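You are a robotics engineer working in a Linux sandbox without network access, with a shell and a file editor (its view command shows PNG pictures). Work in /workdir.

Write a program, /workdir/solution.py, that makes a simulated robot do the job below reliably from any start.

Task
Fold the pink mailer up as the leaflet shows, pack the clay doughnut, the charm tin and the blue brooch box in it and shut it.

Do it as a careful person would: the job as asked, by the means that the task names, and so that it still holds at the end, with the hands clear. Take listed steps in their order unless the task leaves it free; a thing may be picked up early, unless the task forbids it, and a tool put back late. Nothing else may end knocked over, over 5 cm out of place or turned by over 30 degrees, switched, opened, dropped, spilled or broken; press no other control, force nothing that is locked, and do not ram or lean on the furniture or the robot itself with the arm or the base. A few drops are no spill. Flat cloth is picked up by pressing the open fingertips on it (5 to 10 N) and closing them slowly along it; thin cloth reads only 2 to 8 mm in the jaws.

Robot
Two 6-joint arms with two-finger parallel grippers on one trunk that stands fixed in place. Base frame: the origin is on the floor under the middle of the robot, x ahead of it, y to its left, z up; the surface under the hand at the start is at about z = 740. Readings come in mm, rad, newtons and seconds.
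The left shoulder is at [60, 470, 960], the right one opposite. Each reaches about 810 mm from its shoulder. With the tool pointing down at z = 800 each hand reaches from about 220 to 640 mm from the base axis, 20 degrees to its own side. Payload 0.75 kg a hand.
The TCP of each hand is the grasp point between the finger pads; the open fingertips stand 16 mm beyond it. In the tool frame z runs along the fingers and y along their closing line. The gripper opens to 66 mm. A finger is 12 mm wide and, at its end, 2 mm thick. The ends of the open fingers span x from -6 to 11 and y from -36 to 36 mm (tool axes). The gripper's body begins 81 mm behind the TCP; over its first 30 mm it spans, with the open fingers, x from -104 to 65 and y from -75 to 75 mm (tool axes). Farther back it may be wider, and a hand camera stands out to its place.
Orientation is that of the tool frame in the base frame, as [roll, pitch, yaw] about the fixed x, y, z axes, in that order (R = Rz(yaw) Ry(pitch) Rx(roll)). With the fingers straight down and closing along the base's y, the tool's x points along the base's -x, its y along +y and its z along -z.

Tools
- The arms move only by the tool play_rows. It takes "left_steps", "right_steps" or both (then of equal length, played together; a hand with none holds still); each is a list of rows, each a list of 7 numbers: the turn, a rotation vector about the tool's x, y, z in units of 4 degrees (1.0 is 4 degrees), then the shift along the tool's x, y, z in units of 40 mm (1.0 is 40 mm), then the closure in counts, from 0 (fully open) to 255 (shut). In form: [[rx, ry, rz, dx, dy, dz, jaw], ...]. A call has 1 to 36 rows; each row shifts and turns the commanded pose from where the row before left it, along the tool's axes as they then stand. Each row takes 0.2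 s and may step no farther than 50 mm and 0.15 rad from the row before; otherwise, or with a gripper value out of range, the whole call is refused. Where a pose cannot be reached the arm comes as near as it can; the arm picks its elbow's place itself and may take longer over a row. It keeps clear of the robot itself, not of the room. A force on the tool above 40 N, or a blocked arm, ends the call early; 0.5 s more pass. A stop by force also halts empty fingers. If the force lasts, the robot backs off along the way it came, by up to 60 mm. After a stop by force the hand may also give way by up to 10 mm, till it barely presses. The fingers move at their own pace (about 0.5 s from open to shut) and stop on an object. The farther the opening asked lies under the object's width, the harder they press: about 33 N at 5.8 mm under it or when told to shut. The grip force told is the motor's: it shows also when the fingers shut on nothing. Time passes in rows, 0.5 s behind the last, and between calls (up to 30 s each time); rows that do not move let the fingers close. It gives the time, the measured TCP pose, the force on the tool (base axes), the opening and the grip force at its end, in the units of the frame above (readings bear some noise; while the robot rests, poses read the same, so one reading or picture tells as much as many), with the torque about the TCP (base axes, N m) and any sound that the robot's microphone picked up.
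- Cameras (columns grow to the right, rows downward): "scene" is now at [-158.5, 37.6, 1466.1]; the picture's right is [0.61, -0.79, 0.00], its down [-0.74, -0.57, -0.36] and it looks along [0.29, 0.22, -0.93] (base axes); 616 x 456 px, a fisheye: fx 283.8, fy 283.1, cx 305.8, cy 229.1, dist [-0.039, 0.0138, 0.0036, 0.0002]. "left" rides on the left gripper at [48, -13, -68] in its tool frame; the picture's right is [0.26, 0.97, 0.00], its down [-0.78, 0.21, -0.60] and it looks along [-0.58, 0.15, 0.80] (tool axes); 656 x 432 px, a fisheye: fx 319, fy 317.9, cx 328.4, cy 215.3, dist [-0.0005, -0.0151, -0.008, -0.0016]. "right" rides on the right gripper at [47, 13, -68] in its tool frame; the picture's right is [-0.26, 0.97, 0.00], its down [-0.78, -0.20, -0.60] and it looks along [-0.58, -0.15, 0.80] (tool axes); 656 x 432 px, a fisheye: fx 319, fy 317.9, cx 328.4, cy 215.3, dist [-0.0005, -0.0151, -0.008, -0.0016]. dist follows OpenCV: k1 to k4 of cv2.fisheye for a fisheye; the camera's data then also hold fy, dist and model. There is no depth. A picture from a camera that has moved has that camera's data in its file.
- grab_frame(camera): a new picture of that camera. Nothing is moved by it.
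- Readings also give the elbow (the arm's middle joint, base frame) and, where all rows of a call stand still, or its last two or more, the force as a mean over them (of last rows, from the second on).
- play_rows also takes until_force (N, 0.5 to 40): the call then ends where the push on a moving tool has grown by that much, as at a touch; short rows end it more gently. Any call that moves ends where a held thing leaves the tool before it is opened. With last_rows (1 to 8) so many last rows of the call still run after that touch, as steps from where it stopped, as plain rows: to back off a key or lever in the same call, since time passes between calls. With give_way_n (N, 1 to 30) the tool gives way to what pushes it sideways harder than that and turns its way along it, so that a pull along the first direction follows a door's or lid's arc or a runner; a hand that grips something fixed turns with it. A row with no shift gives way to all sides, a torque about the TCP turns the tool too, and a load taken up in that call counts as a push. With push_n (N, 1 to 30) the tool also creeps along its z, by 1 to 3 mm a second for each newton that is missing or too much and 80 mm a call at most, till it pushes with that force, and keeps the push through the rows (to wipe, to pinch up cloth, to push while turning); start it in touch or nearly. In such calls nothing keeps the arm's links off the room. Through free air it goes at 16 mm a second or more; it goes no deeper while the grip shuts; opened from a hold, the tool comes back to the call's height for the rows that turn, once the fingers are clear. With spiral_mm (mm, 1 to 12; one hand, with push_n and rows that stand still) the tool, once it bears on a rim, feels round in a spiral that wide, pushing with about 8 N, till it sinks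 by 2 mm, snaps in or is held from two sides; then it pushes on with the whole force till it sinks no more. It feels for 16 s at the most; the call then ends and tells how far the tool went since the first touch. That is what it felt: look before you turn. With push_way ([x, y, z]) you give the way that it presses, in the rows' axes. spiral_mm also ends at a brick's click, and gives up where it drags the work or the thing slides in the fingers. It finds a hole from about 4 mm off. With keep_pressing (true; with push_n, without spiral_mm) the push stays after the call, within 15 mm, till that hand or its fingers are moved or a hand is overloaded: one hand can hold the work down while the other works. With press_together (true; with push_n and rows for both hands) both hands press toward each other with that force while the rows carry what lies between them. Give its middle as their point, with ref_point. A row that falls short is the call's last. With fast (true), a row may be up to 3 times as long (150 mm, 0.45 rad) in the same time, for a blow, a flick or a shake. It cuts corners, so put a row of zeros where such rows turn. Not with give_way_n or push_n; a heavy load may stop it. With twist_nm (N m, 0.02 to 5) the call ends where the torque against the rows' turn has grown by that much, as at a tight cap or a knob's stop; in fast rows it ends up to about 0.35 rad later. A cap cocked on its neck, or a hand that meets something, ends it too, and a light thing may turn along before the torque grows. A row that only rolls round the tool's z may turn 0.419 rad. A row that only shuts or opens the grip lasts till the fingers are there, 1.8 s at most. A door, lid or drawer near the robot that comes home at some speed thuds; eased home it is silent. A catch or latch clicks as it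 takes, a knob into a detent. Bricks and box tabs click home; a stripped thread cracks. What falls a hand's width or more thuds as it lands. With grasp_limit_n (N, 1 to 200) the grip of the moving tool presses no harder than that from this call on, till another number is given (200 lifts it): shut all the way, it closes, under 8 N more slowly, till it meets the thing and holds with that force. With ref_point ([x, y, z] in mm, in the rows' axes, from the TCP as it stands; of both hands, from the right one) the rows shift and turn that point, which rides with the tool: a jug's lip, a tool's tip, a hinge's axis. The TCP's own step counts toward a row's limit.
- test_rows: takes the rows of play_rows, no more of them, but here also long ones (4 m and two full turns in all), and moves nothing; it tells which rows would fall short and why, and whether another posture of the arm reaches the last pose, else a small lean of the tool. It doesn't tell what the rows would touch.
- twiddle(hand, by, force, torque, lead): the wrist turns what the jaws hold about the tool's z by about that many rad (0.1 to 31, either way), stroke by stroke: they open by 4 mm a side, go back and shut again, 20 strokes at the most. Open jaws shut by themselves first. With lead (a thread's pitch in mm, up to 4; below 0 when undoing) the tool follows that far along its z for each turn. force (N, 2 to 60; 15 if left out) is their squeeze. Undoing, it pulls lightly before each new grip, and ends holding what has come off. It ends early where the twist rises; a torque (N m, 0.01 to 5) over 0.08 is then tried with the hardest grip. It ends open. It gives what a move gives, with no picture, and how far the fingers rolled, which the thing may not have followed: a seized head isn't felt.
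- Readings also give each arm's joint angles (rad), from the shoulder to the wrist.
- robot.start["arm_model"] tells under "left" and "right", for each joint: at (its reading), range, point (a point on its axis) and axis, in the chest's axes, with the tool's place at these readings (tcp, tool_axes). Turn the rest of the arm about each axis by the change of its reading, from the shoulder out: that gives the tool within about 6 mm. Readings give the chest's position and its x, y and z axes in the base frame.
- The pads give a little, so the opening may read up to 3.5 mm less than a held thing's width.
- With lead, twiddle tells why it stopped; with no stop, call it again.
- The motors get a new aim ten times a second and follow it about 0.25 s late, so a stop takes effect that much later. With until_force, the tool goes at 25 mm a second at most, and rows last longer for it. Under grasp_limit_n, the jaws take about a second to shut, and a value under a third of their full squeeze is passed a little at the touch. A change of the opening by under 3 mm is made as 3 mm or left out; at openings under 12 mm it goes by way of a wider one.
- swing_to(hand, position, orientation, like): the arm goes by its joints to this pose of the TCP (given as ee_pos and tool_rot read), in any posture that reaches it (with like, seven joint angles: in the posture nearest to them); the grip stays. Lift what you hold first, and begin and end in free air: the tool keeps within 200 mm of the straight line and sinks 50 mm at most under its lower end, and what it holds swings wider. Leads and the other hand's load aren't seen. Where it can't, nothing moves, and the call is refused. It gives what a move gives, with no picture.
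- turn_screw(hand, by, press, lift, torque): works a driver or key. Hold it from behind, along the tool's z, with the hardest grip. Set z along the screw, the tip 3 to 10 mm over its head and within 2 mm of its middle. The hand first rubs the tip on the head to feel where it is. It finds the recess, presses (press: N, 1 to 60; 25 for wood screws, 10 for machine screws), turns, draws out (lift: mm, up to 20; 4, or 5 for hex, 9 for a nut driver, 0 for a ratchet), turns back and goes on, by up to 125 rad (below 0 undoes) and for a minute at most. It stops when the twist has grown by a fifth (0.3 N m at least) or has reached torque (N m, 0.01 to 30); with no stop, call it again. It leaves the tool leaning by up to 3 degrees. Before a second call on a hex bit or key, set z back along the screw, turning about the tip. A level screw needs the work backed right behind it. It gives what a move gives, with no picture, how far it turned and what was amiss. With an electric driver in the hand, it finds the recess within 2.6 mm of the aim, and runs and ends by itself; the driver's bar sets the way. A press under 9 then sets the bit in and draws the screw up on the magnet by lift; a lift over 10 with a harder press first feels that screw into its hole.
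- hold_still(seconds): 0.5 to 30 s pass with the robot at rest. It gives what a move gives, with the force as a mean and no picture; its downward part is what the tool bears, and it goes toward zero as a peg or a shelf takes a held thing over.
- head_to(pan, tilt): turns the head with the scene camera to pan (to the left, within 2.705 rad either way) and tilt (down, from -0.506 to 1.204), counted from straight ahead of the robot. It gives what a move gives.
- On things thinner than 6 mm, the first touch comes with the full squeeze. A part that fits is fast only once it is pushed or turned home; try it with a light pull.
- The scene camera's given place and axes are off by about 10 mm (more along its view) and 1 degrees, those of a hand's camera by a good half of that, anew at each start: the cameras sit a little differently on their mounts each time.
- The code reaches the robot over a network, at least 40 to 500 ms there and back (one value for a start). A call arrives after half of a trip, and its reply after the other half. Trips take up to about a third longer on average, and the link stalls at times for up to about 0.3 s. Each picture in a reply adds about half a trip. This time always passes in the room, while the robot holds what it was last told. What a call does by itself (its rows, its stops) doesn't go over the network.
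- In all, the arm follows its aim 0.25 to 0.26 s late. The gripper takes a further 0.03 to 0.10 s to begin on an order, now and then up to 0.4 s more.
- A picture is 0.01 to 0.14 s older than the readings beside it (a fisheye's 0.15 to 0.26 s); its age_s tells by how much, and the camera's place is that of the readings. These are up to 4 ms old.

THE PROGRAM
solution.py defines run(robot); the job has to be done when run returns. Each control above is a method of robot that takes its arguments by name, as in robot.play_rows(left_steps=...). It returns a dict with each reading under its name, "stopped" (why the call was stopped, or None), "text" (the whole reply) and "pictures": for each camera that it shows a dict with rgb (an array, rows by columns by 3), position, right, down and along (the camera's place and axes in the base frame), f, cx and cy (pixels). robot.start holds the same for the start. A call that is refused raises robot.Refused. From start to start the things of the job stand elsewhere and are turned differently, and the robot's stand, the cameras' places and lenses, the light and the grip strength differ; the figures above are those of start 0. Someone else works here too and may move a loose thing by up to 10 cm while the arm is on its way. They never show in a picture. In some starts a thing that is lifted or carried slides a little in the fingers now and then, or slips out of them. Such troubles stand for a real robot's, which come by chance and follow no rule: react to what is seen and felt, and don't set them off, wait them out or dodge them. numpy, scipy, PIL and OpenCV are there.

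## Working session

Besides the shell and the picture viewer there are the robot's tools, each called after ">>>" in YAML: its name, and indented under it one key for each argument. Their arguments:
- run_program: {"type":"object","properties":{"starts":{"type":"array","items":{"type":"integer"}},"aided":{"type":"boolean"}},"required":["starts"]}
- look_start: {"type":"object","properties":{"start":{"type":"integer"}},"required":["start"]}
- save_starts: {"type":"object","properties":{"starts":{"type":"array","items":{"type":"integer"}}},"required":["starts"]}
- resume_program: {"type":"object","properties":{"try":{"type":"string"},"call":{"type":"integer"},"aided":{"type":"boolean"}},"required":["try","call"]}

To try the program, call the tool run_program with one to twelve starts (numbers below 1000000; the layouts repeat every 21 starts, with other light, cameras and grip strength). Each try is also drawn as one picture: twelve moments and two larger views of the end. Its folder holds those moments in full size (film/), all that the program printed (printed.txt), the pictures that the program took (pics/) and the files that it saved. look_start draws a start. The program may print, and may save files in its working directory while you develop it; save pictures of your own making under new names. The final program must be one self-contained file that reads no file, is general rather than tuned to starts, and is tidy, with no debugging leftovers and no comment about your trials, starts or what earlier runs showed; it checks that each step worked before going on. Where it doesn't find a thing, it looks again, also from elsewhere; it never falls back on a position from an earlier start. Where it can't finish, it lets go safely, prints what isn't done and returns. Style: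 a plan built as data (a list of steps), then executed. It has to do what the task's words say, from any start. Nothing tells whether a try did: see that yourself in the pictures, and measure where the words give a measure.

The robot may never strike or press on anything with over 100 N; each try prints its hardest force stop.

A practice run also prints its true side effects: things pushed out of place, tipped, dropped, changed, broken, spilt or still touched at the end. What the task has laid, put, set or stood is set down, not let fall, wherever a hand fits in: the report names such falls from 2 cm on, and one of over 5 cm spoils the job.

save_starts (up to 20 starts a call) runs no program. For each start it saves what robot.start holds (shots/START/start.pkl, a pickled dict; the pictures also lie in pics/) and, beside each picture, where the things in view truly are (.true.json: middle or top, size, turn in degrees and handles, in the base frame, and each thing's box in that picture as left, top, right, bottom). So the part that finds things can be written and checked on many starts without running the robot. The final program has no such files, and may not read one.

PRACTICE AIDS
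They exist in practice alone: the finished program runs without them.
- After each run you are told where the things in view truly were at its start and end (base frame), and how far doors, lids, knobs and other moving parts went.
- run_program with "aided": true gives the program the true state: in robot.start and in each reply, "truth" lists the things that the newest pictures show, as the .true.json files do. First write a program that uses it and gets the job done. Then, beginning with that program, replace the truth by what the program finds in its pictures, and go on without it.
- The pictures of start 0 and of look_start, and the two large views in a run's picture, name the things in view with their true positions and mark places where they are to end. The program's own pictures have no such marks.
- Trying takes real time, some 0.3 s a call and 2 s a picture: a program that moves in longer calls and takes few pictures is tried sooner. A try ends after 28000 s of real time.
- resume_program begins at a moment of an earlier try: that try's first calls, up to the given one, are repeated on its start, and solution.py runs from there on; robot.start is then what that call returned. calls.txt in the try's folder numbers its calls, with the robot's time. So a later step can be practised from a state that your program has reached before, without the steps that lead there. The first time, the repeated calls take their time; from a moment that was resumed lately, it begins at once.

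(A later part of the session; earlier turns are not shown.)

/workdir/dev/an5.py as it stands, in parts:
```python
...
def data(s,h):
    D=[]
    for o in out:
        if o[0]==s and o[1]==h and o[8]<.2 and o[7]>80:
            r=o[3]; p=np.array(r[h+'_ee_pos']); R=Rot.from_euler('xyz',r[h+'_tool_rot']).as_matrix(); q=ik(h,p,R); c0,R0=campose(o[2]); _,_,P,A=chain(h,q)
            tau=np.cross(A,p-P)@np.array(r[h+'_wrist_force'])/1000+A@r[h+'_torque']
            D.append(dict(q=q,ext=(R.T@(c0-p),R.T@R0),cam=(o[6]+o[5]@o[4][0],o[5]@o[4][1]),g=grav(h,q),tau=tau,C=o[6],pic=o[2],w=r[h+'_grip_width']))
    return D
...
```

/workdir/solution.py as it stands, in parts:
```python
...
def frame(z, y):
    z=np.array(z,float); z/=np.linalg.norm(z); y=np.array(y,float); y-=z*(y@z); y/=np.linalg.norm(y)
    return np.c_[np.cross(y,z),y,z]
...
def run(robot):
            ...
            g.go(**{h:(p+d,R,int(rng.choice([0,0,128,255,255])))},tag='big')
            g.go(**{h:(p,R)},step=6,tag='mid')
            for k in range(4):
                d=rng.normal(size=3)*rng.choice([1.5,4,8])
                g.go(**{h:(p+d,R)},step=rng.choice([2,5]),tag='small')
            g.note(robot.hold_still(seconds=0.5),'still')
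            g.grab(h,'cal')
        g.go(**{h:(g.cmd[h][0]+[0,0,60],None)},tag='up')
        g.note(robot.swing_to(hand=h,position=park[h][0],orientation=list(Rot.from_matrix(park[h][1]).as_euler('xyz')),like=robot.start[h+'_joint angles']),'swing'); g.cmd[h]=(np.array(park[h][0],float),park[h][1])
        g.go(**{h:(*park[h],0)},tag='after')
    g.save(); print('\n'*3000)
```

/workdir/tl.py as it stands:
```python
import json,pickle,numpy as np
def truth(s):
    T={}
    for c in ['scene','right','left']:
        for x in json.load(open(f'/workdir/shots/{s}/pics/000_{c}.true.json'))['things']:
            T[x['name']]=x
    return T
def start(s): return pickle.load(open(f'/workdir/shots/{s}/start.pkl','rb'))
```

```bash
cd /workdir; mkdir -p src; cat > src/a_geom.py <<'E'
import cv2
import numpy as np
from scipy import ndimage
from scipy.optimize import least_squares
from scipy.spatial.transform import Rotation

# ---------------------------------------------------------------- geometry
# Lengths are in mm. A pose is a 4x4 matrix.

TABLE = 740.0
X, Y, Z = np.eye(3)


class Trouble(Exception):
    """A step did not have the effect that it should have."""


def unit(v):
    v = np.asarray(v, float)
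    return v / (np.linalg.norm(v, axis=-1, keepdims=True) + 1e-12)


def sin(degrees):
    return np.sin(np.radians(degrees))


def cos(degrees):
    return np.cos(np.radians(degrees))


def turn(vector):
    return cv2.Rodrigues(np.asarray(vector, float))[0]


def turn_of(matrix):
    return Rotation.from_matrix(matrix[:3, :3]).as_rotvec()


def pose(place=(0, 0, 0), axes=np.eye(3)):
    result = np.eye(4)
    result[:3, :3], result[:3, 3] = axes, place
    return result


def inverse(frame):
    return pose(-frame[:3, 3] @ frame[:3, :3], frame[:3, :3].T)


def carry(frame, points):
    return np.asarray(points, float) @ frame[:3, :3].T + frame[:3, 3]


def nudge(six):
    """A small pose change from three mm and three mrad."""
    return pose(six[:3], turn(six[3:] / 1000))


def nudge_of(frame):
    return np.r_[frame[:3, 3], 1000 * turn_of(frame)]


def on_table(x, y, degrees):
    return pose((x, y, TABLE), turn(Z * np.radians(degrees)))


def heading(frame):
    return np.degrees(np.arctan2(frame[1, 0], frame[0, 0]))


# ---------------------------------------------------------------- arm kinematics

SIDE = {"left": 1, "right": -1}
OTHER = {"left": "right", "right": "left"}
ELBOW = np.array([59.55, 0, 300.0])
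FOREARM, HAND = 300.0, 199.8
TIP = np.array([2.8, 0, 15.4])
OPEN = 66.0


def shoulder(hand):
    return np.array([60, 470 * SIDE[hand], 960.0])


def chain(hand, q):
    """The pose of the TCP, and a point on and the direction of each joint's axis."""
    frames = [np.eye(3)]
    for axis, angle in zip((Z, Y, Y, Z, Y, Z), q):
        frames.append(frames[-1] @ turn(axis * angle))
    root = shoulder(hand)
    elbow = root + frames[2] @ ELBOW
    wrist = elbow + frames[3][:, 2] * FOREARM
    axes = np.array([f @ a for f, a in zip(frames, (Z, Y, Y, Z, Y, Z))])
    return pose(wrist + frames[6][:, 2] * HAND, frames[6]), np.array([root, root, elbow] + [wrist] * 3), axes


def forward(hand, q):
    return chain(hand, q)[0]


def joints(hand, tcp):
    wrist = carry(tcp, -HAND * Z) - shoulder(hand)
    upper, bend = np.linalg.norm(ELBOW), np.arctan2(ELBOW[0], ELBOW[2])
    span = min(np.linalg.norm(wrist), upper + FOREARM - 1)
    waist = np.arctan2(wrist[1], wrist[0])
    lift = np.arccos((upper ** 2 + span ** 2 - FOREARM ** 2) / (2 * upper * span))
    lean = np.arctan2(np.hypot(*wrist[:2]), wrist[2]) - lift - bend
    elbow = np.arccos((span ** 2 - upper ** 2 - FOREARM ** 2) / (2 * upper * FOREARM)) + bend
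    w = (turn(Z * waist) @ turn(Y * (lean + elbow))).T @ tcp[:3, :3]
    return np.array([waist, lean, elbow, np.arctan2(w[1, 2], w[0, 2]),
                     np.arccos(np.clip(w[2, 2], -1, 1)), np.arctan2(w[2, 1], -w[2, 0])])


E
cat > src/b_model.py <<'E'
# ---------------------------------------------------------------- the mailer's die-cut
# Mailer frame: origin under the middle of the floor, x toward the lid, y to the left.

CARD = 3.0
FRONT, SIDEWALL, HEIGHT, LID, TUCK = 56.5, 88.3, 53.0, 109.7, 219.1
EAR_CREASE, WING_CREASE = 85.0, 77.0


def mirrored(half):
    return half + [(x, -y) for x, y in reversed(half)]


def die_cut():
    """Each panel's parent, a point on and the axis of its crease, and its flat outline."""
    panels = {
        "floor": (None, None, None, mirrored([(-FRONT, SIDEWALL), (FRONT, SIDEWALL)])),
        "front": ("floor", (-FRONT, 0), Y,
                  mirrored([(-99.5, 5), (-109.5, 12.2), (-109.5, EAR_CREASE), (-FRONT, EAR_CREASE)])),
        "back": ("floor", (FRONT, 0), -Y, mirrored([(FRONT, EAR_CREASE), (LID, EAR_CREASE)])),
        "lid": ("back", (LID, 0), -Y, mirrored([(LID, WING_CREASE), (TUCK, WING_CREASE)])),
        "tuck": ("lid", (TUCK, 0), -Y,
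                 mirrored([(TUCK, 72.7), (247, 72.5), (254.2, 70.2), (260.1, 65.6), (264, 60), (266.6, 52.9)])),
    }
    ear = [(60.5, EAR_CREASE), (60.5, 134), (64, 137.7), (92.2, 137.7), (106.2, 112.2), (107.8, EAR_CREASE)]
    wing = [(113, WING_CREASE), (114.9, 87.3), (123.2, 98.3), (137.6, 109.7), (159.3, 121.2), (198.1, 121.1),
            (213.4, WING_CREASE)]
    for hand, s in SIDE.items():
        for name, parent, crease, outline in (
                ("front ear", "front", EAR_CREASE, [(-x, y) for x, y in reversed(ear)]),
                ("back ear", "back", EAR_CREASE, ear),
                ("wing", "lid", WING_CREASE, wing),
                ("outer", "floor", SIDEWALL, [(-58, SIDEWALL), (-58, 141.2), (58, 141.2), (58, SIDEWALL)]),
                ("top", hand + " outer", 141.2, [(-54.5, 141.2), (-54, 148.2), (54, 148.2), (54.5, 141.2)]),
                ("inner", hand + " top", 148.2, [(-54, 148.2), (-51, 199.9), (51, 199.9), (54, 148.2)])):
            panels[hand + " " + name] = (parent, (0, s * crease), s * X, [(x, s * y) for x, y in outline][::s])
    return {name: (*rest, np.array(outline, float)) for name, (*rest, outline) in panels.items()}


PANELS = die_cut()
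CREASES = [name for name in PANELS if name != "floor"]


def panel_frames(folds):
    """What carries each panel from the flat blank to its place, for crease angles in degrees."""
    frames = {"floor": np.eye(4)}
    for name in CREASES:
        parent, point, axis, _ = PANELS[name]
        pivot, axes = np.array([*point, CARD / 2]), turn(axis * np.radians(folds.get(name, 0.0)))
        frames[name] = frames[parent] @ pose(pivot - axes @ pivot, axes)
    return frames


def within(outline, points):
    a, b = outline, np.roll(outline, -1, 0)
    x, y = points[..., 0, None], points[..., 1, None]
    crossing = a[:, 0] + (y - a[:, 1]) * (b[:, 0] - a[:, 0]) / (b[:, 1] - a[:, 1] + 1e-9)
    return (((a[:, 1] > y) != (b[:, 1] > y)) & (x < crossing)).sum(-1) % 2 == 1


def rim_points(name, spacing=2.5):
    """Points along a panel's outline, their outward normals, and whether the card is cut there."""
    outline = PANELS[name][3]
    points, normals = [], []
    for a, b in zip(outline, np.roll(outline, -1, 0)):
        along = unit(b - a)
        for t in np.arange(3, np.linalg.norm(b - a) - 2.9, spacing):
            points.append(a + t * along)
            normals.append((-along[1], along[0]))
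    points, normals = np.array(points), np.array(normals)
    cut = ~np.any([within(other[3], points + normals) for other in PANELS.values()], axis=0)
    keep = ~((np.abs(points[:, 1]) > 199) & (np.abs(np.abs(points[:, 0]) - 30) < 13))
    flat = np.zeros((keep.sum(), 1))
    return np.hstack([points[keep], flat + CARD]), np.hstack([normals[keep], flat]), cut[keep]


RIMS = {name: rim_points(name) for name in PANELS}


def blank_rim():
    """The points of the flat blank's outline that have bare table beside them."""
    points, normals, _ = (np.concatenate(part) for part in zip(*RIMS.values()))
    free = ~np.any([within(panel[3], (points + 7 * normals)[:, :2]) for panel in PANELS.values()], axis=0)
    free &= (points[:, 0] > -90) | (np.abs(points[:, 1]) > 14)
    return points[free], normals[free]


E
cat > src/c_vision.py <<'E'
# ---------------------------------------------------------------- pictures

class Picture:
    """A fisheye picture with its lens model."""

    def __init__(self, data):
        self.rgb = cv2.GaussianBlur(np.asarray(data["rgb"], np.float32), (0, 0), 0.8)
        self.focal = np.array([data["f"], data["fy"]])
        self.centre = np.array([data["cx"], data["cy"]])
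        self.dist = np.r_[np.asarray(data["dist"])[::-1], 1]
        u, _, v = np.linalg.svd(np.c_[data["right"], data["down"], data["along"]])
        self.told = pose(data["position"], u @ v)

    def project(self, eye, points):
        p = carry(inverse(eye), points)
        radius = np.hypot(p[..., 0], p[..., 1]) + 1e-9
        angle = np.arctan2(radius, p[..., 2])
        bent = angle * np.polyval(self.dist, np.minimum(angle, 1.3) ** 2)
        return self.centre + self.focal * p[..., :2] * (bent / radius)[..., None]

    def rays(self, eye, pixels):
        p = (np.asarray(pixels, float) - self.centre) / self.focal
        bent = angle = np.linalg.norm(p, axis=-1, keepdims=True) + 1e-9
        for _ in range(8):
            angle = bent / np.polyval(self.dist, np.minimum(angle, 1.3) ** 2)
        return np.concatenate([np.sin(angle) * p / bent, np.cos(angle)], -1) @ eye[:3, :3].T

    def sample(self, pixels):
        return cv2.remap(self.rgb, pixels.astype(np.float32), None, cv2.INTER_LINEAR)

    def across(self, eye, points, tangents, outward):
        """Where edge points lie in the picture, and the picture's direction across the edge."""
        pixels = self.project(eye, points)
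        across = unit((self.project(eye, points + 0.5 * tangents) - pixels)[:, ::-1] * (1, -1))
        sign = ((self.project(eye, points + 0.5 * outward) - pixels) * across).sum(1)
        return pixels, across * np.where(sign < 0, -1, 1)[:, None]


def rose(rgb):
    """How far a colour leans to magenta; about zero for wood and for all greys."""
    return rgb @ np.array([0.67, -1, 0.33], np.float32)


def pinkness(rgb):
    return rose(rgb) / (rgb.max(-1) + 1)


def find_blank_edges(picture, eye, points, normals, reach):
    pixels, across = picture.across(eye, points, np.cross(Z, normals), normals)
    steps = np.arange(-reach - 4, reach + 4.01, 0.5)
    strip = picture.sample(pixels[:, None] + across[:, None] * steps[:, None])
    pink, light, tint = pinkness(strip), strip.max(-1), rose(strip)
    lit = light > 0.4 * np.percentile(light, 90)
    if lit.sum() < 100:
        return np.zeros(len(points), bool), pixels, across
    low, high = np.percentile(pink[lit], [15, 85])
    middle = (low + high) / 2
    fall = np.maximum(tint[:, 7:-9] - tint[:, 9:-7], 0)
    rated = fall * (lit[:, :-16] & lit[:, 16:] & (pink[:, :-16] > middle + 0.02) & (pink[:, 16:] < middle - 0.02))
    weight = fall ** 2 * (np.abs(np.arange(fall.shape[1]) - rated.argmax(1)[:, None]) <= 3)
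    shift = (weight * steps[8:-8]).sum(1) / (weight.sum(1) + 1e-9)
    return rated.max(1) > 3, pixels + across * shift[:, None], across


def sight_blank(picture, eye, reaches):
    """The camera's pose over the flat blank and its covariance, from a guess; None if it isn't seen."""
    points, normals = blank_rim()
    for reach in reaches:
        seen, pixels, across = find_blank_edges(picture, eye, points, normals, reach)
        if seen.sum() < 60:
            return None

        def misses(six):
            miss = (picture.project(eye @ nudge(six), points[seen]) - pixels[seen]) * across[seen]
            return np.r_[miss.sum(1), six * reach * np.repeat([0.005, 0.001], 3)]

        fit = least_squares(misses, np.zeros(6), loss="cauchy", f_scale=reach / 6, x_scale=np.repeat([1, 5], 3))
        eye = eye @ nudge(fit.x)
    if (np.abs(fit.fun) < 0.7).mean() < 0.75:
        return None
    return eye, 0.5 * np.linalg.inv(fit.jac.T @ fit.jac)


def finger_outline(opening):
    """Points on the open fingers' outline as the hand's camera sees it: place, tangent, outward."""
    rows = []
    for start, tangent, outward, lengths in (
            ((-2.2, 0.07, 15.4), (-0.355, 0.098, -1), (-1, -1, 0), np.arange(3, 52, 3)),
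            ((-2.2, 0.07, 15.4), (1, 0, 0), (0, -1, 1), np.arange(2.5, 8, 1.25)),
            ((7.8, 1.77, 15.4), (0.198, 0.444, -1), (1, 1, 0), np.arange(3, 34, 2))):
        for flip in ((1, 1, 1), (1, -1, 1)):
            rows += [np.array([start + n * np.array(tangent) + Y * opening / 2, tangent, outward]) * flip
                     for n in lengths]
    return np.moveaxis(np.array(rows), 1, 0)


def find_finger_edges(picture, mount, opening, reach):
    points, tangents, outward = finger_outline(opening)
    pixels, across = picture.across(mount, points, tangents, outward)
    steps = np.arange(-reach - 0.5, reach + 0.6, 0.5)
    light = picture.sample(pixels[:, None] + across[:, None] * steps[:, None]).max(-1)
    rise = np.maximum(light[:, 2:] - light[:, :-2], 0)
    weight = rise ** 2 * (np.abs(np.arange(rise.shape[1]) - rise.argmax(1)[:, None]) <= 3)
    shift = (weight * steps[1:-1]).sum(1) / (weight.sum(1) + 1e-9)
    seen = rise.max(1) > 12
    return points[seen], (pixels + across * shift[:, None])[seen], across[seen]


def plan_view(picture, eye, height, cell):
    """The picture laid onto the level plane at that height, and each cell's place."""
    x, y = np.meshgrid(np.arange(60, 820, cell), np.arange(-520, 640, cell), indexing="ij")
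    places = np.stack([x, y, np.full(x.shape, TABLE + height)], -1)
    return picture.sample(picture.project(eye, places)), places


def search_blank(picture, eye, cell=4.0):
    """Match the blank's shape at all places and angles in the pink parts of a picture."""
    view, places = plan_view(picture, eye, CARD, cell)
    lit = view.max(-1) > 0.55 * np.percentile(view.max(-1), 70)
    pink = pinkness(view)
    evidence = (np.clip((pink - np.median(pink[lit]) - 0.08) / 0.05, -1, 1) * lit).astype(np.float32)
    half = int(280 / cell)
    evidence = np.pad(evidence, half)
    best = (-np.inf, None)
    for degrees in range(-180, 180, 3):
        shape = np.zeros((2 * half + 1,) * 2, np.float32)
        for *_, outline in PANELS.values():
            corners = outline @ turn(Z * np.radians(degrees))[:2, :2].T / cell + half
            cv2.fillPoly(shape, [np.round(corners[:, ::-1]).astype(np.int32)], 1)
        score = cv2.matchTemplate(evidence, shape, cv2.TM_CCORR) / shape.sum()
        peak = np.unravel_index(score.argmax(), score.shape)
        if score[peak] > best[0]:
            best = (score[peak], on_table(*places[peak][:2], degrees))
    return best[1] if best[0] > 0.35 else None


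E
cat > src/d_rig.py <<'E'
# ---------------------------------------------------------------- moving the soft arms

STIFFNESS = np.array([48.0, 265, 227, 78, 37, 10.4])            # N m per rad
SAG = np.array([0, 8, -3, 0, 5, 0]) / 1000                      # rad by which a joint rests off its aim
FRICTION = np.array([1.8, 14, 7.5, 3, 4, 3]) / 1000             # rad by which a moving joint trails
CALIBRATION_SPREAD = np.array([10, 10, 10, 40, 40, 50, 5, 5, 2, 9, 8, 11, 10, 10, 10.0])


class Aim:
    """Where the fingertips are to be: their pose, the opening, and the force that they exert."""

    def __init__(self, tip, opening=None, force=(0, 0, 0)):
        self.tip, self.opening, self.force = tip, opening, np.asarray(force, float)


class Arm:
    """One arm: its calibration, and the commands that make up for its friction and softness."""

    def __init__(self, hand, start):
        self.hand = hand
        self.calibration = np.zeros(15)     # joint offsets, shift of the base, nudge of the camera
        self.sag, self.trail = SAG.copy(), np.zeros(6)
        self.read(start)
        self.told_mount = inverse(self.reading) @ Picture(start["pictures"][hand]).told
        self.aim = Aim(self.tip, OPEN)
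        self.command = self.reading

    def read(self, reply):
        axes = Rotation.from_euler("xyz", reply[self.hand + "_tool_rot"]).as_matrix()
        self.reading = pose(reply[self.hand + "_ee_pos"], axes)
        self.motors = joints(self.hand, self.reading)
        self.opening = reply[self.hand + "_grip_width"]
        self.force = np.array(reply[self.hand + "_wrist_force"])

    def tool(self, motors, calibration):
        return pose(calibration[6:9]) @ forward(self.hand, motors + calibration[:6] / 1000)

    def mount(self, calibration):
        return pose(calibration[9:12]) @ self.told_mount @ nudge(np.r_[0, 0, 0, calibration[12:]])

    @property
    def tip(self):
        return self.tool(self.motors, self.calibration) @ pose(TIP)

    @property
    def eye(self):
        return self.tool(self.motors, self.calibration) @ self.mount(self.calibration)

    @property
    def miss(self):
        return self.tip[:3, 3] - self.aim.tip[:3, 3]

    def motors_for(self, tip):
        return joints(self.hand, pose(-self.calibration[6:9]) @ tip @ pose(-TIP)) - self.calibration[:6] / 1000

    def leg(self, a, b):
        """The straight way from aim a to aim b, rolling the way that the wrist allows: its length and turn too."""
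        za, zb = a.tip[:3, 2], b.tip[:3, 2]
        swing = unit(np.cross(za, zb)) * np.arccos(np.clip(za @ zb, -1, 1))
        roll = turn_of((turn(swing) @ a.tip[:3, :3]).T @ b.tip[:3, :3])[2]
        wrist = (self.motors_for(b.tip) - self.motors_for(a.tip))[5]
        roll += 2 * np.pi * np.round((wrist - roll) / (2 * np.pi))
        shift = b.tip[:3, 3] - a.tip[:3, 3]

        def part(t):
            tip = pose(a.tip[:3, 3] + t * shift, turn(t * swing) @ a.tip[:3, :3] @ turn(Z * t * roll))
            return Aim(tip, b.opening, a.force + t * (b.force - a.force))

        return part, np.linalg.norm(shift), np.hypot(np.linalg.norm(swing), roll)

    def row(self, aim, motors_before):
        """The row that takes the fingertips to the aim, and the motors' angles there."""
        motors = self.motors_for(aim.tip)
        self.trail = np.clip(self.trail + (motors - motors_before) / 0.0015, -1, 1)
        tcp, points, axes = chain(self.hand, motors)
        torque = np.cross(axes, carry(tcp, TIP) - points) @ aim.force / 1000
        wanted = forward(self.hand, motors - self.sag + self.trail * FRICTION + torque / STIFFNESS)
        step = inverse(self.command) @ wanted
        rotation, shift = turn_of(step), step[:3, 3]
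        rotation = rotation * min(1, 0.148 / (np.linalg.norm(rotation) + 1e-9))
        shift = shift * min(1, 49 / (np.linalg.norm(shift) + 1e-9))
        self.command, self.aim = self.command @ pose(shift, turn(rotation)), aim
        jaw = int(round(255 * np.clip(1 - aim.opening / OPEN, 0, 1)))
        return [*map(float, np.degrees(rotation) / 4), *map(float, shift / 40), jaw], motors

    def learn_sag(self, gain):
        error = self.motors - self.motors_for(self.aim.tip)
        self.sag = np.clip(self.sag + gain * error * (np.abs(self.trail) > 0.99), SAG - 0.02, SAG + 0.02)


class Rig:
    """Both arms and the cameras."""

    def __init__(self, robot):
        self.robot = robot
        self.arms = {hand: Arm(hand, robot.start) for hand in SIDE}
        self.heard = ""

    def take(self, reply):
        for arm in self.arms.values():
            arm.read(reply)
        return reply

    def swing(self, hand, tip):
        """Go by the joints to a pose, which also makes the commanded pose known."""
        arm = self.arms[hand]
        motors = arm.motors_for(tip)
        tcp = forward(hand, motors)
        like = np.insert(motors * np.where([1, 0, 0, 1, 0, 1], -SIDE[hand], 1), 2, 0)
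        self.take(self.robot.swing_to(hand=hand, position=tcp[:3, 3].tolist(), like=like.tolist(),
                                      orientation=Rotation.from_matrix(tcp[:3, :3]).as_euler("xyz").tolist()))
        arm.command, arm.aim, arm.trail = tcp, Aim(arm.tip, arm.aim.opening), np.zeros(6)

    def move(self, ways, speed=150.0, free=True, **options):
        """Take each hand through its aims, in step with the other, at speed mm per second."""
        ways = {hand: [self.arms[hand].aim] + (way if isinstance(way, list) else [way]) for hand, way in ways.items()}
        aims = {hand: [] for hand in ways}
        for index in range(1, max(map(len, ways.values()))):
            legs = {}
            for hand, way in ways.items():
                a, b = way[min(index, len(way)) - 1], way[min(index, len(way) - 1)]
                b.opening = a.opening if b.opening is None else b.opening
                legs[hand] = self.arms[hand].leg(a, b)
            count = max(int(np.ceil(max(1, length / (0.2 * speed), angle / 0.125))) for _, length, angle in legs.values())
            for hand, (part, _, _) in legs.items():
                aims[hand] += [part((n + 1) / count) for n in range(count)]
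        total = len(next(iter(aims.values())))
        for batch in np.array_split(np.arange(total), -(-total // 36)):
            steps = {}
            for hand in aims:
                arm, rows = self.arms[hand], []
                motors = arm.motors if total == 1 else arm.motors_for(arm.aim.tip)
                for n in batch:
                    row, motors = arm.row(aims[hand][n], motors)
                    rows.append(row)
                steps[hand + "_steps"] = rows
            reply = self.take(self.robot.play_rows(**steps, **options))
            if reply["stopped"]:
                for arm in self.arms.values():
                    arm.command, arm.aim = arm.reading, Aim(arm.tip, arm.aim.opening)
                raise Trouble("a move was stopped: " + reply["stopped"])
        if free:
            for hand in aims:
                self.arms[hand].learn_sag(0.5)

    def settle(self, *hands, tolerance=1.2, tries=4):
        """Correct hands in free air until they are where they were sent."""
        for _ in range(tries):
            off = [hand for hand in hands if np.linalg.norm(self.arms[hand].miss) > tolerance]
            if not off:
                return
            self.move({hand: self.arms[hand].aim for hand in off})

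    def picture(self, camera):
        return Picture(self.robot.grab_frame(camera=camera)["pictures"][camera])

    def rest(self, seconds=0.5):
        self.take(self.robot.hold_still(seconds=seconds))


# ---------------------------------------------------------------- calibration on the flat blank

class Survey:
    """Finds the arms' joint offsets and the cameras' mounts from sightings of the flat blank."""

    def __init__(self, arms, place):
        self.arms = arms
        self.places = [place]
        self.sightings, self.finger_pictures, self.fingers = [], {}, {}

    def add(self, hand, picture):
        arm = self.arms[hand]
        sighting = sight_blank(picture, inverse(self.places[-1]) @ arm.eye, (50, 35, 22, 14, 8, 5, 3))
        if sighting is None:
            return False
        eye, covariance = sighting
        weight = np.linalg.cholesky(np.linalg.inv(covariance + np.diag([0.09] * 3 + [2.5] * 3))).T
        self.sightings.append((hand, arm.motors, len(self.places) - 1, inverse(eye), weight))
        if arm.opening > OPEN - 3:
            self.finger_pictures[hand] = picture, arm.opening
        return True

    def add_fingers(self):
        for reach in (12, 4):
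            for hand, (picture, opening) in self.finger_pictures.items():
                arm = self.arms[hand]
                self.fingers[hand] = picture, *find_finger_edges(picture, arm.mount(arm.calibration), opening, reach)
            self.solve()

    def solve(self):
        def unpack(v):
            return dict(zip(SIDE, v[:30].reshape(2, 15))), [on_table(*place) for place in v[30:].reshape(-1, 3)]

        def misses(v):
            calibrations, places = unpack(v)
            parts = [c / CALIBRATION_SPREAD for c in calibrations.values()] + [(v - guess)[30:] / 100]
            for hand, motors, index, seen, weight in self.sightings:
                arm, c = self.arms[hand], calibrations[hand]
                parts.append(weight @ nudge_of(seen @ inverse(places[index]) @ arm.tool(motors, c) @ arm.mount(c)))
            for hand, (picture, points, pixels, across) in self.fingers.items():
                mount = self.arms[hand].mount(calibrations[hand])
                parts.append(((picture.project(mount, points) - pixels) * across).sum(1) / 2)
            return np.concatenate(parts)

        guess = np.concatenate([arm.calibration for arm in self.arms.values()]
                               + [[*place[:2, 3], heading(place)] for place in self.places])
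        fit = least_squares(misses, guess, loss="soft_l1", f_scale=3, x_scale="jac", max_nfev=15)
        calibrations, self.places = unpack(fit.x)
        for hand, arm in self.arms.items():
            motors = arm.motors_for(arm.aim.tip)
            arm.calibration = calibrations[hand]
            arm.aim.tip = arm.tool(motors, arm.calibration) @ pose(TIP)
        return np.sqrt(np.mean(fit.fun ** 2))


E
cat > dev/dbg.py <<'E'
# ---- development harness
import pickle, time, base64, zlib, traceback
np.set_printoptions(precision=1, suppress=True, linewidth=220)
LOG=[]; REC=[]
def log(*a): LOG.append(' '.join(str(x) for x in a))
TN={'front wall':'front','back wall':'back','lid':'lid','tuck flap':'tuck'}
for _h in ('left','right'):
    for _a,_b in (('front ear','front ear'),('back ear','back ear'),('lid wing','wing'),('outer wall','outer'),('wall top','top'),('inner wall','inner')): TN[_h+' '+_a]=_h+' '+_b
def short(n): return n.replace('left ','L').replace('right ','R').replace('front ear','fe').replace('back ear','be').replace('outer','o').replace('inner','i').replace('top','t').replace('wing','w')
def fmt(f,lim=0.6): return ' '.join(f'{short(k)}={f[k]:.0f}' for k in CREASES if k in f and abs(f[k])>lim)
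class Spy:
    def __init__(s,robot): s.r=robot; s.start=robot.start; s.Refused=robot.Refused; s.n=0; s.job=None; s.folds={}; s.now={}; s.things={}; s.t=0; s.see(robot.start)
    def see(s,rep):
        s.now={}
        for t in rep.get('truth') or []:
            if 'now' in t: s.now[TN[t['name'][12:]]]=t['now']
            else: s.things[t['name']]=t
        s.folds.update(s.now)
    def state(s):
        m=s.things.get('pink mailer')
        return (f"M{[int(v) for v in m['centre']]}a{m['yaw']+90:.0f}"+(f"t{m['tilt']}" if m['tilt'] else '')+' '+fmt(s.now)) if m else ''
    def __getattr__(s,name):
        def call(**kw):
            rep=getattr(s.r,name)(**kw); s.n+=1; s.see(rep); s.t=rep.get('t',s.t); s.name=name; s.kw=kw; s.rep=rep
            REC.append((s.n,name,kw,rep)); return rep
        return call
_take=Rig.take
def take(self,reply):
    _take(self,reply); s=self.robot; o=f'{s.n} t{s.t:.0f}'; B=inverse(s.job.place) if s.job is not None and getattr(s.job,'place',None) is not None else np.eye(4)
    for h,a in self.arms.items():
        if h+'_steps' in s.kw: o+=f" {h[0].upper()}{(B@a.tip)[:3,3]} miss{a.miss} F{a.force.round().astype(int)} w{a.opening:.1f}"
    extra=[f'{k}:{v}' for k,v in reply.items() if 'sound' in k or 'hear' in k or 'short' in k]
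    log(o,s.state(),*extra,reply['stopped'] or ''); return reply
Rig.take=take
def dump(job):
    r=job.rig.robot; job.rig.robot=None; b=pickle.dumps(plain(job)); job.rig.robot=r; return b
def plain(o):
    if isinstance(o,Picture): return None
    if isinstance(o,dict): return {k:plain(v) for k,v in o.items()}
    if type(o) in (list,tuple): return type(o)(plain(v) for v in o)
    if type(o).__name__ in globals() and hasattr(o,'__dict__'): return {'__cls':type(o).__name__,**plain(o.__dict__)}
    return o
def unplain(o):
    if isinstance(o,dict):
        d={k:unplain(v) for k,v in o.items() if k!='__cls'}
        if '__cls' not in o: return d
        x=object.__new__(globals()[o['__cls']]); x.__dict__.update(d); return x
    if type(o) in (list,tuple): return type(o)(unplain(v) for v in o)
    return o
MARKS={}
def mark(job,name): n=job.rig.robot.n; MARKS[name]=(n,dump(job)); log(f'== {name} (call {n})')
def run(robot):
    spy=Spy(robot); t0=time.time()
    if STATE:
        spy.n,b=pickle.loads(zlib.decompress(base64.b64decode(STATE))); job=unplain(pickle.loads(b)); job.rig.robot=spy
        for k,v in Job(spy).__dict__.items() if 'left' in robot.start.get('pictures',{}) and 'right' in robot.start['pictures'] else (): job.__dict__.setdefault(k,v)
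    else: job=Job(spy)
    spy.job=job
    try: script(job)
    except Exception: log(traceback.format_exc())
    mark(job,'end'); log('real',round(time.time()-t0),'cpu',round(time.process_time()))
    open('log.txt','w').write('\n'.join(LOG)+'\n'); pickle.dump(MARKS,open('marks.pkl','wb'))
    for n,name,kw,rep in REC:
        for p in rep.get('pictures',{}).values(): p['rgb']=cv2.imencode('.png',np.asarray(p['rgb']))[1]
    pickle.dump(REC,open('rec.pkl','wb'))
E
cat > build.py <<'E'
"""build.py script.py [run_dir mark]: dev solution = src/*.py + harness + script (optionally resuming from a mark)."""
import sys,glob,pickle,base64,zlib
s=''.join(open(f).read() for f in sorted(glob.glob('/workdir/src/*.py'))); st=None
if len(sys.argv)>2:
    m=pickle.load(open(sys.argv[2]+'/marks.pkl','rb'))[sys.argv[3]]; st=base64.b64encode(zlib.compress(pickle.dumps(m))).decode(); print('resume at call',m[0])
lib=s+open('/workdir/dev/dbg.py').read()
open('/workdir/dev/lib.py','w').write(lib+'STATE=None\n')
open('/workdir/solution.py','w').write(lib+f'STATE={st!r}\n'+open(sys.argv[1]).read())
compile(open('/workdir/solution.py').read(),'s','exec')
E
cat > src/e_job.py <<'E'
# ---------------------------------------------------------------- the job

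WORKPLACE = on_table(320, 0, 0)


def attitude(hand, lean=0.0, toward=0.0, roll=0.0):
    """Tool axes, given for the left hand and mirrored for the right one.

    With no lean and roll the fingers point down and close along y, the camera on the robot's side.
    They are rolled about the vertical, then leant so that they point toward that bearing.
    """
    s = SIDE[hand]
    tilt = turn(np.radians(lean) * np.array([sin(s * toward), -cos(s * toward), 0]))
    return tilt @ turn(Z * np.radians(s * roll)) @ np.diag([-1.0, 1, -1])


class Job:
    def __init__(self, robot):
        self.rig = Rig(robot)
        self.arms = self.rig.arms
        self.place = None
        self.survey = None

    def at(self, hand, point, axes, opening=None, force=(0, 0, 0), finger=0):
        """An aim in the mailer's frame, given for the left hand and mirrored for the right one."""
        flip = np.array([1, SIDE[hand], 1])
        offset = pose(-finger * SIDE[hand] * Y * (opening or 0) / 2)
        tip = self.place @ pose(flip * point, attitude(hand, *axes)) @ offset
        return Aim(tip, opening, self.place[:3, :3] @ (flip * force))

    def park(self):
        for hand in SIDE:
            self.rig.swing(hand, pose((260, 400 * SIDE[hand], 1000), attitude(hand, roll=-40)))

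    def find_blank(self):
        self.rig.take(self.rig.robot.head_to(pan=0.0, tilt=0.85))
        picture = self.rig.picture("scene")
        self.place = search_blank(picture, picture.told)
        if self.place is None:
            raise Trouble("the flat mailer is not in sight")
        self.survey = Survey(self.arms, self.place)

    def sight(self, *hands):
        self.rig.rest()
        seen = [self.survey.add(hand, self.rig.picture(hand)) for hand in hands]
        self.survey.solve()
        self.place = self.survey.places[-1]
        return all(seen)


E
cat > dev/s1.py <<'E'
def script(job):
    rig=job.rig
    job.park(); job.find_blank(); log(job.place[:3,3],heading(job.place))
    for h in SIDE:
        for p,a in (((20,70,190),(0,0,-60)),((0,80,110),(30,-90,-150)),((60,60,110),(25,-130,-20)),((30,90,90),(35,-30,-90))):
            y=np.clip(job.place[1,3]*SIDE[h]+p[1],30,400)*SIDE[h]
            rig.move({h:Aim(pose((job.place[0,3]+p[0],y,TABLE+p[2]),attitude(h,*a)),OPEN)})
            log(job.sight(h),job.arms[h].calibration,job.place[:3,3],heading(job.place))
        rig.move({h:Aim(pose((300,300*SIDE[h],930),attitude(h,0,0,-60)))})
    job.survey.add_fingers(); job.place=job.survey.places[-1]
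    for h in SIDE: log(job.arms[h].calibration)
    h='left'; ax=(10,-90,0)
    rig.move({h:[job.at(h,(35,0,100),ax),job.at(h,(35,0,20),(0,0,0))]}); rig.settle(h); ax=(0,0,0)
    rig.move({h:[job.at(h,(35,0,3),ax),job.at(h,(35,0,3),ax,force=(0,0,-6))]},25,False)
    job.place=WORKPLACE
    rig.move({h:job.at(h,(35,0,3),ax,force=(0,0,-6))},40,False)
    rig.move({h:[job.at(h,(35,0,3),ax),job.at(h,(35,0,40),ax)]},50)
    job.survey.places.append(WORKPLACE)
    for p,a in (((20,150,150),(10,-90,-90)),((0,150,60),(45,-90,0)),((0,130,60),(45,-90,-180))):
        rig.move({h:job.at(h,p,a) for h in SIDE}); rig.settle(*SIDE)
        log(job.sight(*SIDE),job.place[:3,3],heading(job.place),job.survey.solve())
        for h in SIDE: log(job.arms[h].calibration)
    rig.picture('scene'); rig.rest()
    mark(job,'flat')
E
python3 build.py dev/s1.py; cd dev; python3 -c "
from lib import *
import sys; sys.path.insert(0,'..')
from tl import *
for s in range(21):
    p=Picture(start(s)['pictures']['scene']); t=time.time(); b=search_blank(p,p.told); m=truth(s)['pink mailer']
    g=sight_blank(p,inverse(b)@p.told,(6,4,3))
    print(s,b[:2,3]-m['centre'][:2],round(heading(b)-m['yaw']-90),g is not None,end='; ')
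print(time.time()-t)
for a in ((10,-90,-90),(45,-90,0),(45,-90,-180),(60,-90,0),(0,0,0)): print(joints('left',WORKPLACE@pose((0,150,60),attitude('left',*a))).round(2).tolist())
"
```

```text
0 [1. 2.] 1 True; 1 [-3.  5.] -2 True; 2 [-16.  -1.] -1 True; 3 [-23.   5.] 0 True; 4 [9. 7.] 0 True; 5 [-12. -38.] -1 True; 6 [1. 7.] -3 True; 7 [15.  5.] 0 True; 8 [-16. -18.] -2 True; 9 [6. 9.] -1 True; 10 [13. 12.] 0 True; 11 [-4.  1.] 0 True; 12 [13.  2.] 1 True; 13 [6. 7.] 1 True; 14 [-28.   5.] 0 True; 15 [-20.   6.] -1 True; 16 [11.  1.] 1 True; 17 [-18.   2.] 2 True; 18 [-1. 12.] 2 True; 19 [6. 3.] -1 True; 20 [13. -3.] 1 True; 0.21502947807312012
[-0.83, 0.42, 1.95, -0.19, 0.66, 0.88]
[-0.6, 0.43, 2.24, -1.63, 0.62, 0.87]
[-0.6, 0.43, 2.24, -1.63, 0.62, -2.27]
[-0.51, 0.55, 2.28, -1.89, 0.92, 1.23]
[-0.89, 0.47, 1.83, 0.0, 0.84, -0.89]
```

>>> run_program:
  starts: [13]
  aided: true

```text
start 13: the program ran to its end; ended at 91 s after 59 calls; force stops 0; side effects: none; picture: runs/007_start13/film.png
truly, at the start (base frame, mm): pink mailer middle [334.0, 77.0, 741.0], turned -100.0 degrees; clay doughnut middle [431.0, -231.0, 749.0], turned 68.0 degrees; pink mailer inside top [338.0, 76.0, 743.0], turned -100.0 degrees; charm tin middle [610.0, -134.0, 750.0], turned -156.0 degrees; blue brooch box middle [458.0, 366.0, 750.0], turned 113.0 degrees; pink mailer left outer wall middle [354.0, 190.0, 741.0], turned to -0.0 degrees (shut 90.0, open 0.0); pink mailer left front ear middle [272.0, 198.0, 741.0], turned to -0.0 degrees (shut 90.0, open 0.0); pink mailer right inner wall middle [305.0, -95.0, 741.0], turned to 0.0 degrees (shut 90.0, open 0.0); pink mailer right wall top middle [310.0, -66.0, 741.0], turned to 0.0 degrees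 (shut 90.0, open 0.0); pink mailer left wall top middle [359.0, 219.0, 741.0], turned to 0.0 degrees (shut 90.0, open 0.0); pink mailer right outer wall middle [315.0, -37.0, 741.0], turned to -0.0 degrees (shut 90.0, open 0.0); pink mailer right back ear middle [396.0, -45.0, 741.0], turned to 0.0 degrees (shut 90.0, open 0.0); pink mailer front wall middle [253.0, 91.0, 741.0], turned to 0.0 degrees (shut 90.0, open 0.0); pink mailer left inner wall middle [364.0, 248.0, 741.0], turned to 0.0 degrees (shut 90.0, open 0.0); pink mailer left back ear middle [433.0, 171.0, 741.0], turned to 0.0 degrees (shut 90.0, open 0.0); pink mailer back wall middle [416.0, 63.0, 741.0], turned to -0.0 degrees (shut 90.0, open 0.0)
truly, at the end (base frame, mm): pink mailer middle [340.0, 17.0, 742.0], turned -96.0 degrees; clay doughnut middle [431.0, -231.0, 749.0], turned 68.0 degrees; pink mailer inside top [344.0, 17.0, 743.0], turned -96.0 degrees; charm tin middle [610.0, -134.0, 750.0], turned -156.0 degrees; blue brooch box middle [458.0, 366.0, 750.0], turned 113.0 degrees; pink mailer right wall top middle [326.0, -127.0, 742.0], turned to -0.0 degrees (shut 90.0, open 0.0); pink mailer left wall top middle [355.0, 161.0, 742.0], turned to -0.0 degrees (shut 90.0, open 0.0); pink mailer right outer wall middle [329.0, -97.0, 742.0], turned to 0.0 degrees (shut 90.0, open 0.0); pink mailer left outer wall middle [352.0, 132.0, 742.0], turned to 0.2 degrees (shut 90.0, open 0.0); pink mailer left inner wall middle [358.0, 191.0, 742.0], turned to -0.0 degrees (shut 90.0, open 0.0); pink mailer right inner wall middle [323.0, -156.0, 742.0], turned to -0.0 degrees (shut 90.0, open 0.0); pink mailer right front ear middle [248.0, -84.0, 742.0], turned to 0.0 degrees (shut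 90.0, open 0.0); pink mailer left front ear middle [270.0, 134.0, 742.0], turned to 0.0 degrees (shut 90.0, open 0.0); pink mailer right back ear middle [411.0, -100.0, 742.0], turned to 0.0 degrees (shut 90.0, open 0.0); pink mailer left back ear middle [433.0, 118.0, 742.0], turned to 0.0 degrees (shut 90.0, open 0.0); pink mailer front wall middle [258.0, 25.0, 742.0], turned to 0.0 degrees (shut 90.0, open 0.0)
truly, parts that move: pink mailer left outer wall turns from 90 (shut) to 0 (open) degrees: -0 at the start, -0 to 0.2 on the way, 0.2 at the end; pink mailer left front ear turns from 90 (shut) to 0 (open) degrees: -0 at the start, -0 to -0 on the way, 0 at the end; pink mailer right inner wall turns from 90 (shut) to 0 (open) degrees: 0 at the start, 0 to 0 on the way, -0 at the end; pink mailer right wall top turns from 90 (shut) to 0 (open) degrees: 0 at the start, 0 to 0 on the way, -0 at the end; pink mailer left wall top turns from 90 (shut) to 0 (open) degrees: 0 at the start, 0 to 0 on the way, -0 at the end; pink mailer right outer wall turns from 90 (shut) to 0 (open) degrees: -0 at the start, -0 to -0 on the way, 0 at the end; pink mailer right back ear turns from 90 (shut) to 0 (open) degrees: 0 at the start, 0 to 0 on the way, 0 at the end; pink mailer front wall turns from 90 (shut) to 0 (open) degrees: 0 at the start, 0 to 0 on the way, 0 at the end
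```

```bash
cd /workdir
cat $(ls -d runs/* | tail -1)/log.txt
```

```text
1 t2 M[334, 77, 741]a-10  
2 t4 M[334, 77, 741]a-10  
3 t5 M[334, 77, 741]a-10  
[332.  84. 740.] -9.0
5 t8 L[  6.9  73.9 180.2] miss[-1.7  1.9 -9.8] F[-4  4 -1] w66.0 M[334, 77, 741]a-10  
6 t9 M[334, 77, 741]a-10  
True [  0.1  -0.    0.3 -23.2  16.7   1.5   0.    0.    0.1   0.1   0.   -2.9   1.   -1.2  -0.8] [324.2  67.9 740. ] -15.467965503575291
8 t13 L[-23.5  78.8 108.4] miss[-1.6  2.2 -1.6] F[0 0 3] w66.0 M[334, 77, 741]a-10  
9 t14 M[334, 77, 741]a-10  
True [ -0.    0.6   5.5 -22.3  15.8 -88.1  -0.   -0.    0.2   9.1  -0.2  -3.9  -5.   -2.8  -6.1] [326.2  74.2 740. ] -10.193291770638849
11 t19 L[ 47.8  69.4 108.3] miss[-0.7 -0.1 -1.7] F[-6  4  0] w66.0 M[334, 77, 741]a-10  
12 t20 M[334, 77, 741]a-10  
True [  0.    0.4   5.1 -22.2  17.4 -84.    0.    0.    0.5   8.8  -0.9  -3.2  -6.1  -2.8  -5.9] [325.1  74.  740. ] -10.461121823250519
14 t24 L[12.  94.5 92. ] miss[-1.   0.8  2. ] F[ 5 -3 -4] w66.0 M[334, 77, 741]a-10  
15 t25 M[334, 77, 741]a-10  
True [  0.    1.    4.8 -22.   17.6 -83.    0.    0.    1.3   8.8  -1.   -2.6  -6.2  -3.1  -6.1] [324.9  73.8 740. ] -10.51623103318022
17 t27 L[-62.4 218.7 193.3] miss[3.5 0.2 3.3] F[ 0 -1 -3] w66.0 M[334, 77, 741]a-10  
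18 t31 R[  36.3 -100.8  178.2] miss[ -2.7  -2.  -11.8] F[-6 -8 -3] w66.0 M[334, 77, 741]a-10  
19 t32 M[334, 77, 741]a-10  
True [  7.   -7.7  -2.6  24.7  12.9 -29.   -2.8  -1.3   0.4   5.3   4.1 -11.3  -0.2   2.2  -1.2] [325.7  74.2 740. ] -10.48168510917865
21 t36 R[  19.5 -102.   108.3] miss[ 0.6  0.3 -1.7] F[ 4  5 -1] w66.0 M[334, 77, 741]a-10  
22 t37 M[334, 77, 741]a-10  
True [ -1.7  -7.6   1.1  14.8   5.9 -44.   -1.5  -2.    0.2  -0.3   9.3 -12.9   5.1   9.    3.5] [329.4  77.8 740. ] -10.067516739844912
24 t42 R[ 78.8 -97.9 104.8] miss[ 0.4 -2.3 -5.2] F[-8 -7  0] w66.0 M[334, 77, 741]a-10  
25 t43 M[334, 77, 741]a-10  
True [ -1.9  -5.2   4.9  14.1   1.5 -45.9  -1.8  -1.1   0.4   0.9   8.1 -14.9   2.4   8.7   3.4] [330.2  77.2 740. ] -9.993211097107016
27 t47 R[  46.4 -101.    88.2] miss[-1.9 -0.3 -1.8] F[0 3 2] w66.0 M[334, 77, 741]a-10  
28 t48 M[334, 77, 741]a-10  
True [ -2.2  -4.4   5.4  13.7   0.8 -47.1  -1.7  -1.    1.4   0.9   8.1 -14.3   2.1   9.3   3.7] [330.2  77.2 740. ] -9.981426457126267
30 t51 R[  37.5 -377.8  194.5] miss[ 1.6 -1.4  4.5] F[ 5  4 -1] w66.0 M[334, 77, 741]a-10  
[  8.4  -2.6   8.  -23.2  17.6 -90.4   1.7   0.9  -0.1   8.2  -0.1  -3.2  -6.1  -6.4  -0.3]
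[ -1.7  -5.8   6.7  14.1   1.1 -41.8  -1.7  -0.9   0.5   0.8   7.6 -14.9   1.8  12.5  -0.9]
31 t55 L[35.1  4.8 16.9] miss[ 0.9  4.7 -3.1] F[-5  6  2] w66.0 M[334, 77, 741]a-10  
32 t56 L[35.6  2.2 17.3] miss[ 1.   2.  -2.7] F[ 0  0 -3] w66.0 M[334, 77, 741]a-10  
33 t56 L[35.4  0.5 19.7] miss[ 0.5  0.4 -0.3] F[ 2 -3 -4] w66.0 M[334, 77, 741]a-10  
34 t58 L[35.2 -0.8  4.4] miss[ 0.  -0.9  1.4] F[-4  7 14] w65.6 M[334, 77, 741]a-10  
35 t60 L[47.1  8.9  5.3] miss[12.1  8.9  2.3] F[-5 12 15] w64.9 M[341, 19, 741]a-6  
36 t62 L[32.3 -0.9 36.5] miss[-2.7 -0.9 -3.5] F[ 0 -2 -4] w66.0 M[340, 17, 742]a-6  
37 t65 L[ 21.  150.  154.7] miss[ 1.  -0.   4.7] F[ 5 -6  0] w66.0 R[  18.3 -149.4  146. ] miss[-1.7  0.6 -4. ] F[-5 -3  1] w66.0 M[340, 17, 742]a-6  
38 t66 L[ 18.3 151.7 150.5] miss[-1.7  1.7  0.5] F[1 0 3] w66.0 R[  20.1 -147.9  149.1] miss[ 0.1  2.1 -0.9] F[ 1  1 -4] w66.0 M[340, 17, 742]a-6  
39 t67 L[ 19.1 150.7 149.7] miss[-0.9  0.7 -0.3] F[-4  4  1] w66.0 R[  20.3 -149.   150.2] miss[0.3 1.  0.2] F[ 5  6 -2] w66.0 M[340, 17, 742]a-6  
40 t68 L[ 21.3 149.  150.7] miss[ 1.3 -1.   0.7] F[-4  4  0] w66.0 M[340, 17, 742]a-6  
41 t69 L[ 20.  150.3 149.3] miss[-0.   0.3 -0.7] F[ 6 -5 -1] w66.0 M[340, 17, 742]a-6  
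42 t70 M[340, 17, 742]a-6  
True [336.2  18.4 740. ] -5.892300323851161 0.39165683630049797
[  8.5  -3.3   8.4 -22.6  17.6 -91.1   1.7   0.9  -0.3   8.2  -0.1  -3.3  -5.6  -6.3  -0.2]
[ -1.7  -4.6   5.7  14.    1.5 -42.1  -1.7  -0.9   0.9   0.9   7.6 -14.9   1.5  12.8  -0.7]
45 t75 L[ -0.1 150.2  58.6] miss[-0.1  0.2 -1.4] F[ 1 -1  2] w66.0 R[   0.  -151.9   58.7] miss[-0.2 -1.9 -1.3] F[0 1 3] w66.0 M[340, 17, 742]a-6  
46 t76 L[ -0.3 149.6  59.1] miss[-0.4 -0.4 -0.9] F[ 2 -2  1] w66.0 R[   0.1 -150.2   59.8] miss[ 0.1 -0.3 -0.2] F[-4 -2  1] w66.0 M[340, 17, 742]a-6  
47 t77 M[340, 17, 742]a-6  
True [336.7  17.5 740. ] -5.8629126214804375 0.4625854835066119
[ 10.3  -1.5   7.9 -23.8  17.1 -88.4   1.7   0.    0.4   8.2  -0.3  -3.1  -6.5  -5.2  -0.6]
[ -3.4  -6.8   8.4  12.6   2.  -42.8  -1.7  -0.    0.5   1.1   7.5 -15.1   0.5  14.1  -1. ]
50 t84 L[  0.7 131.   56.3] miss[ 0.8  0.9 -3.7] F[ 0  1 -3] w66.0 R[   0.3 -130.1   59.4] miss[ 0.3 -0.2 -0.6] F[-3 -3  3] w66.0 M[340, 17, 742]a-6  
51 t85 L[  0.6 130.1  61.3] miss[0.7 0.  1.3] F[ 1 -1 -5] w66.0 M[340, 17, 742]a-6  
52 t86 L[  1.6 129.6  61.9] miss[ 1.6 -0.6  1.9] F[2 0 2] w66.0 M[340, 17, 742]a-6  
53 t86 L[ -0.3 130.8  58.1] miss[-0.2  0.8 -1.9] F[0 0 2] w66.0 M[340, 17, 742]a-6  
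54 t87 L[ -0.1 130.9  59.7] miss[ 0.   0.9 -0.3] F[ 4 -2 -4] w66.0 M[340, 17, 742]a-6  
55 t88 M[340, 17, 742]a-6  
True [336.6  17.5 740. ] -5.854289478421408 0.5208739295654985
[ 11.   -1.3   7.8 -23.4  16.7 -88.2   1.7  -0.3   0.3   8.3  -0.2  -3.4  -6.2  -5.8  -1.1]
[ -4.   -7.3   8.4  12.9   2.4 -43.6  -1.7   0.3   0.1   1.2   7.5 -15.2   0.7  13.9  -1.3]
59 t91 M[340, 17, 742]a-6  
== flat (call 59)
== end (call 59)
real 75 cpu 6
```

```bash
cd /workdir; cat > dev/s2.py <<'E'
def script(job):
    rig=job.rig; h,o='left','right'; ao=(25,-90,-90)
    rig.move({o:job.at(o,(0,40,20),ao,0),h:job.at(h,(0,210,50),(15,-90,0),66,finger=1)}); rig.settle(o)
    rig.move({o:[job.at(o,(0,40,3),ao),job.at(o,(0,40,3),ao,force=(0,0,-10))]},25,False)
    for lean,push in ((15,2),(15,4),(35,2),(35,4),(55,2),(55,4)):
        log('---',lean,push)
        A=lambda y,z,f=(0,0,0):job.at(h,(0,y,z),(lean,-90,0),66,f,1)
        rig.move({h:A(208,12)}); rig.settle(h)
        rig.move({h:[A(207,0),A(207,0,(0,0,-1.5))]},25,False)
        rig.move({h:[A(200,0,(0,-1,-1)),A(200,0,(0,-push,-0.5))]},12,False)
        rig.move({h:A(200,5,(0,-push,0))},10,False)
        rig.move({h:A(199,15,(0,-push,0))},10,False); rig.picture(h); log(rig.robot.state())
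        rig.move({h:A(212,15)},30,False)
E
python3 build.py dev/s2.py runs/007_start13 flat
```

```text
resume at call 59
```

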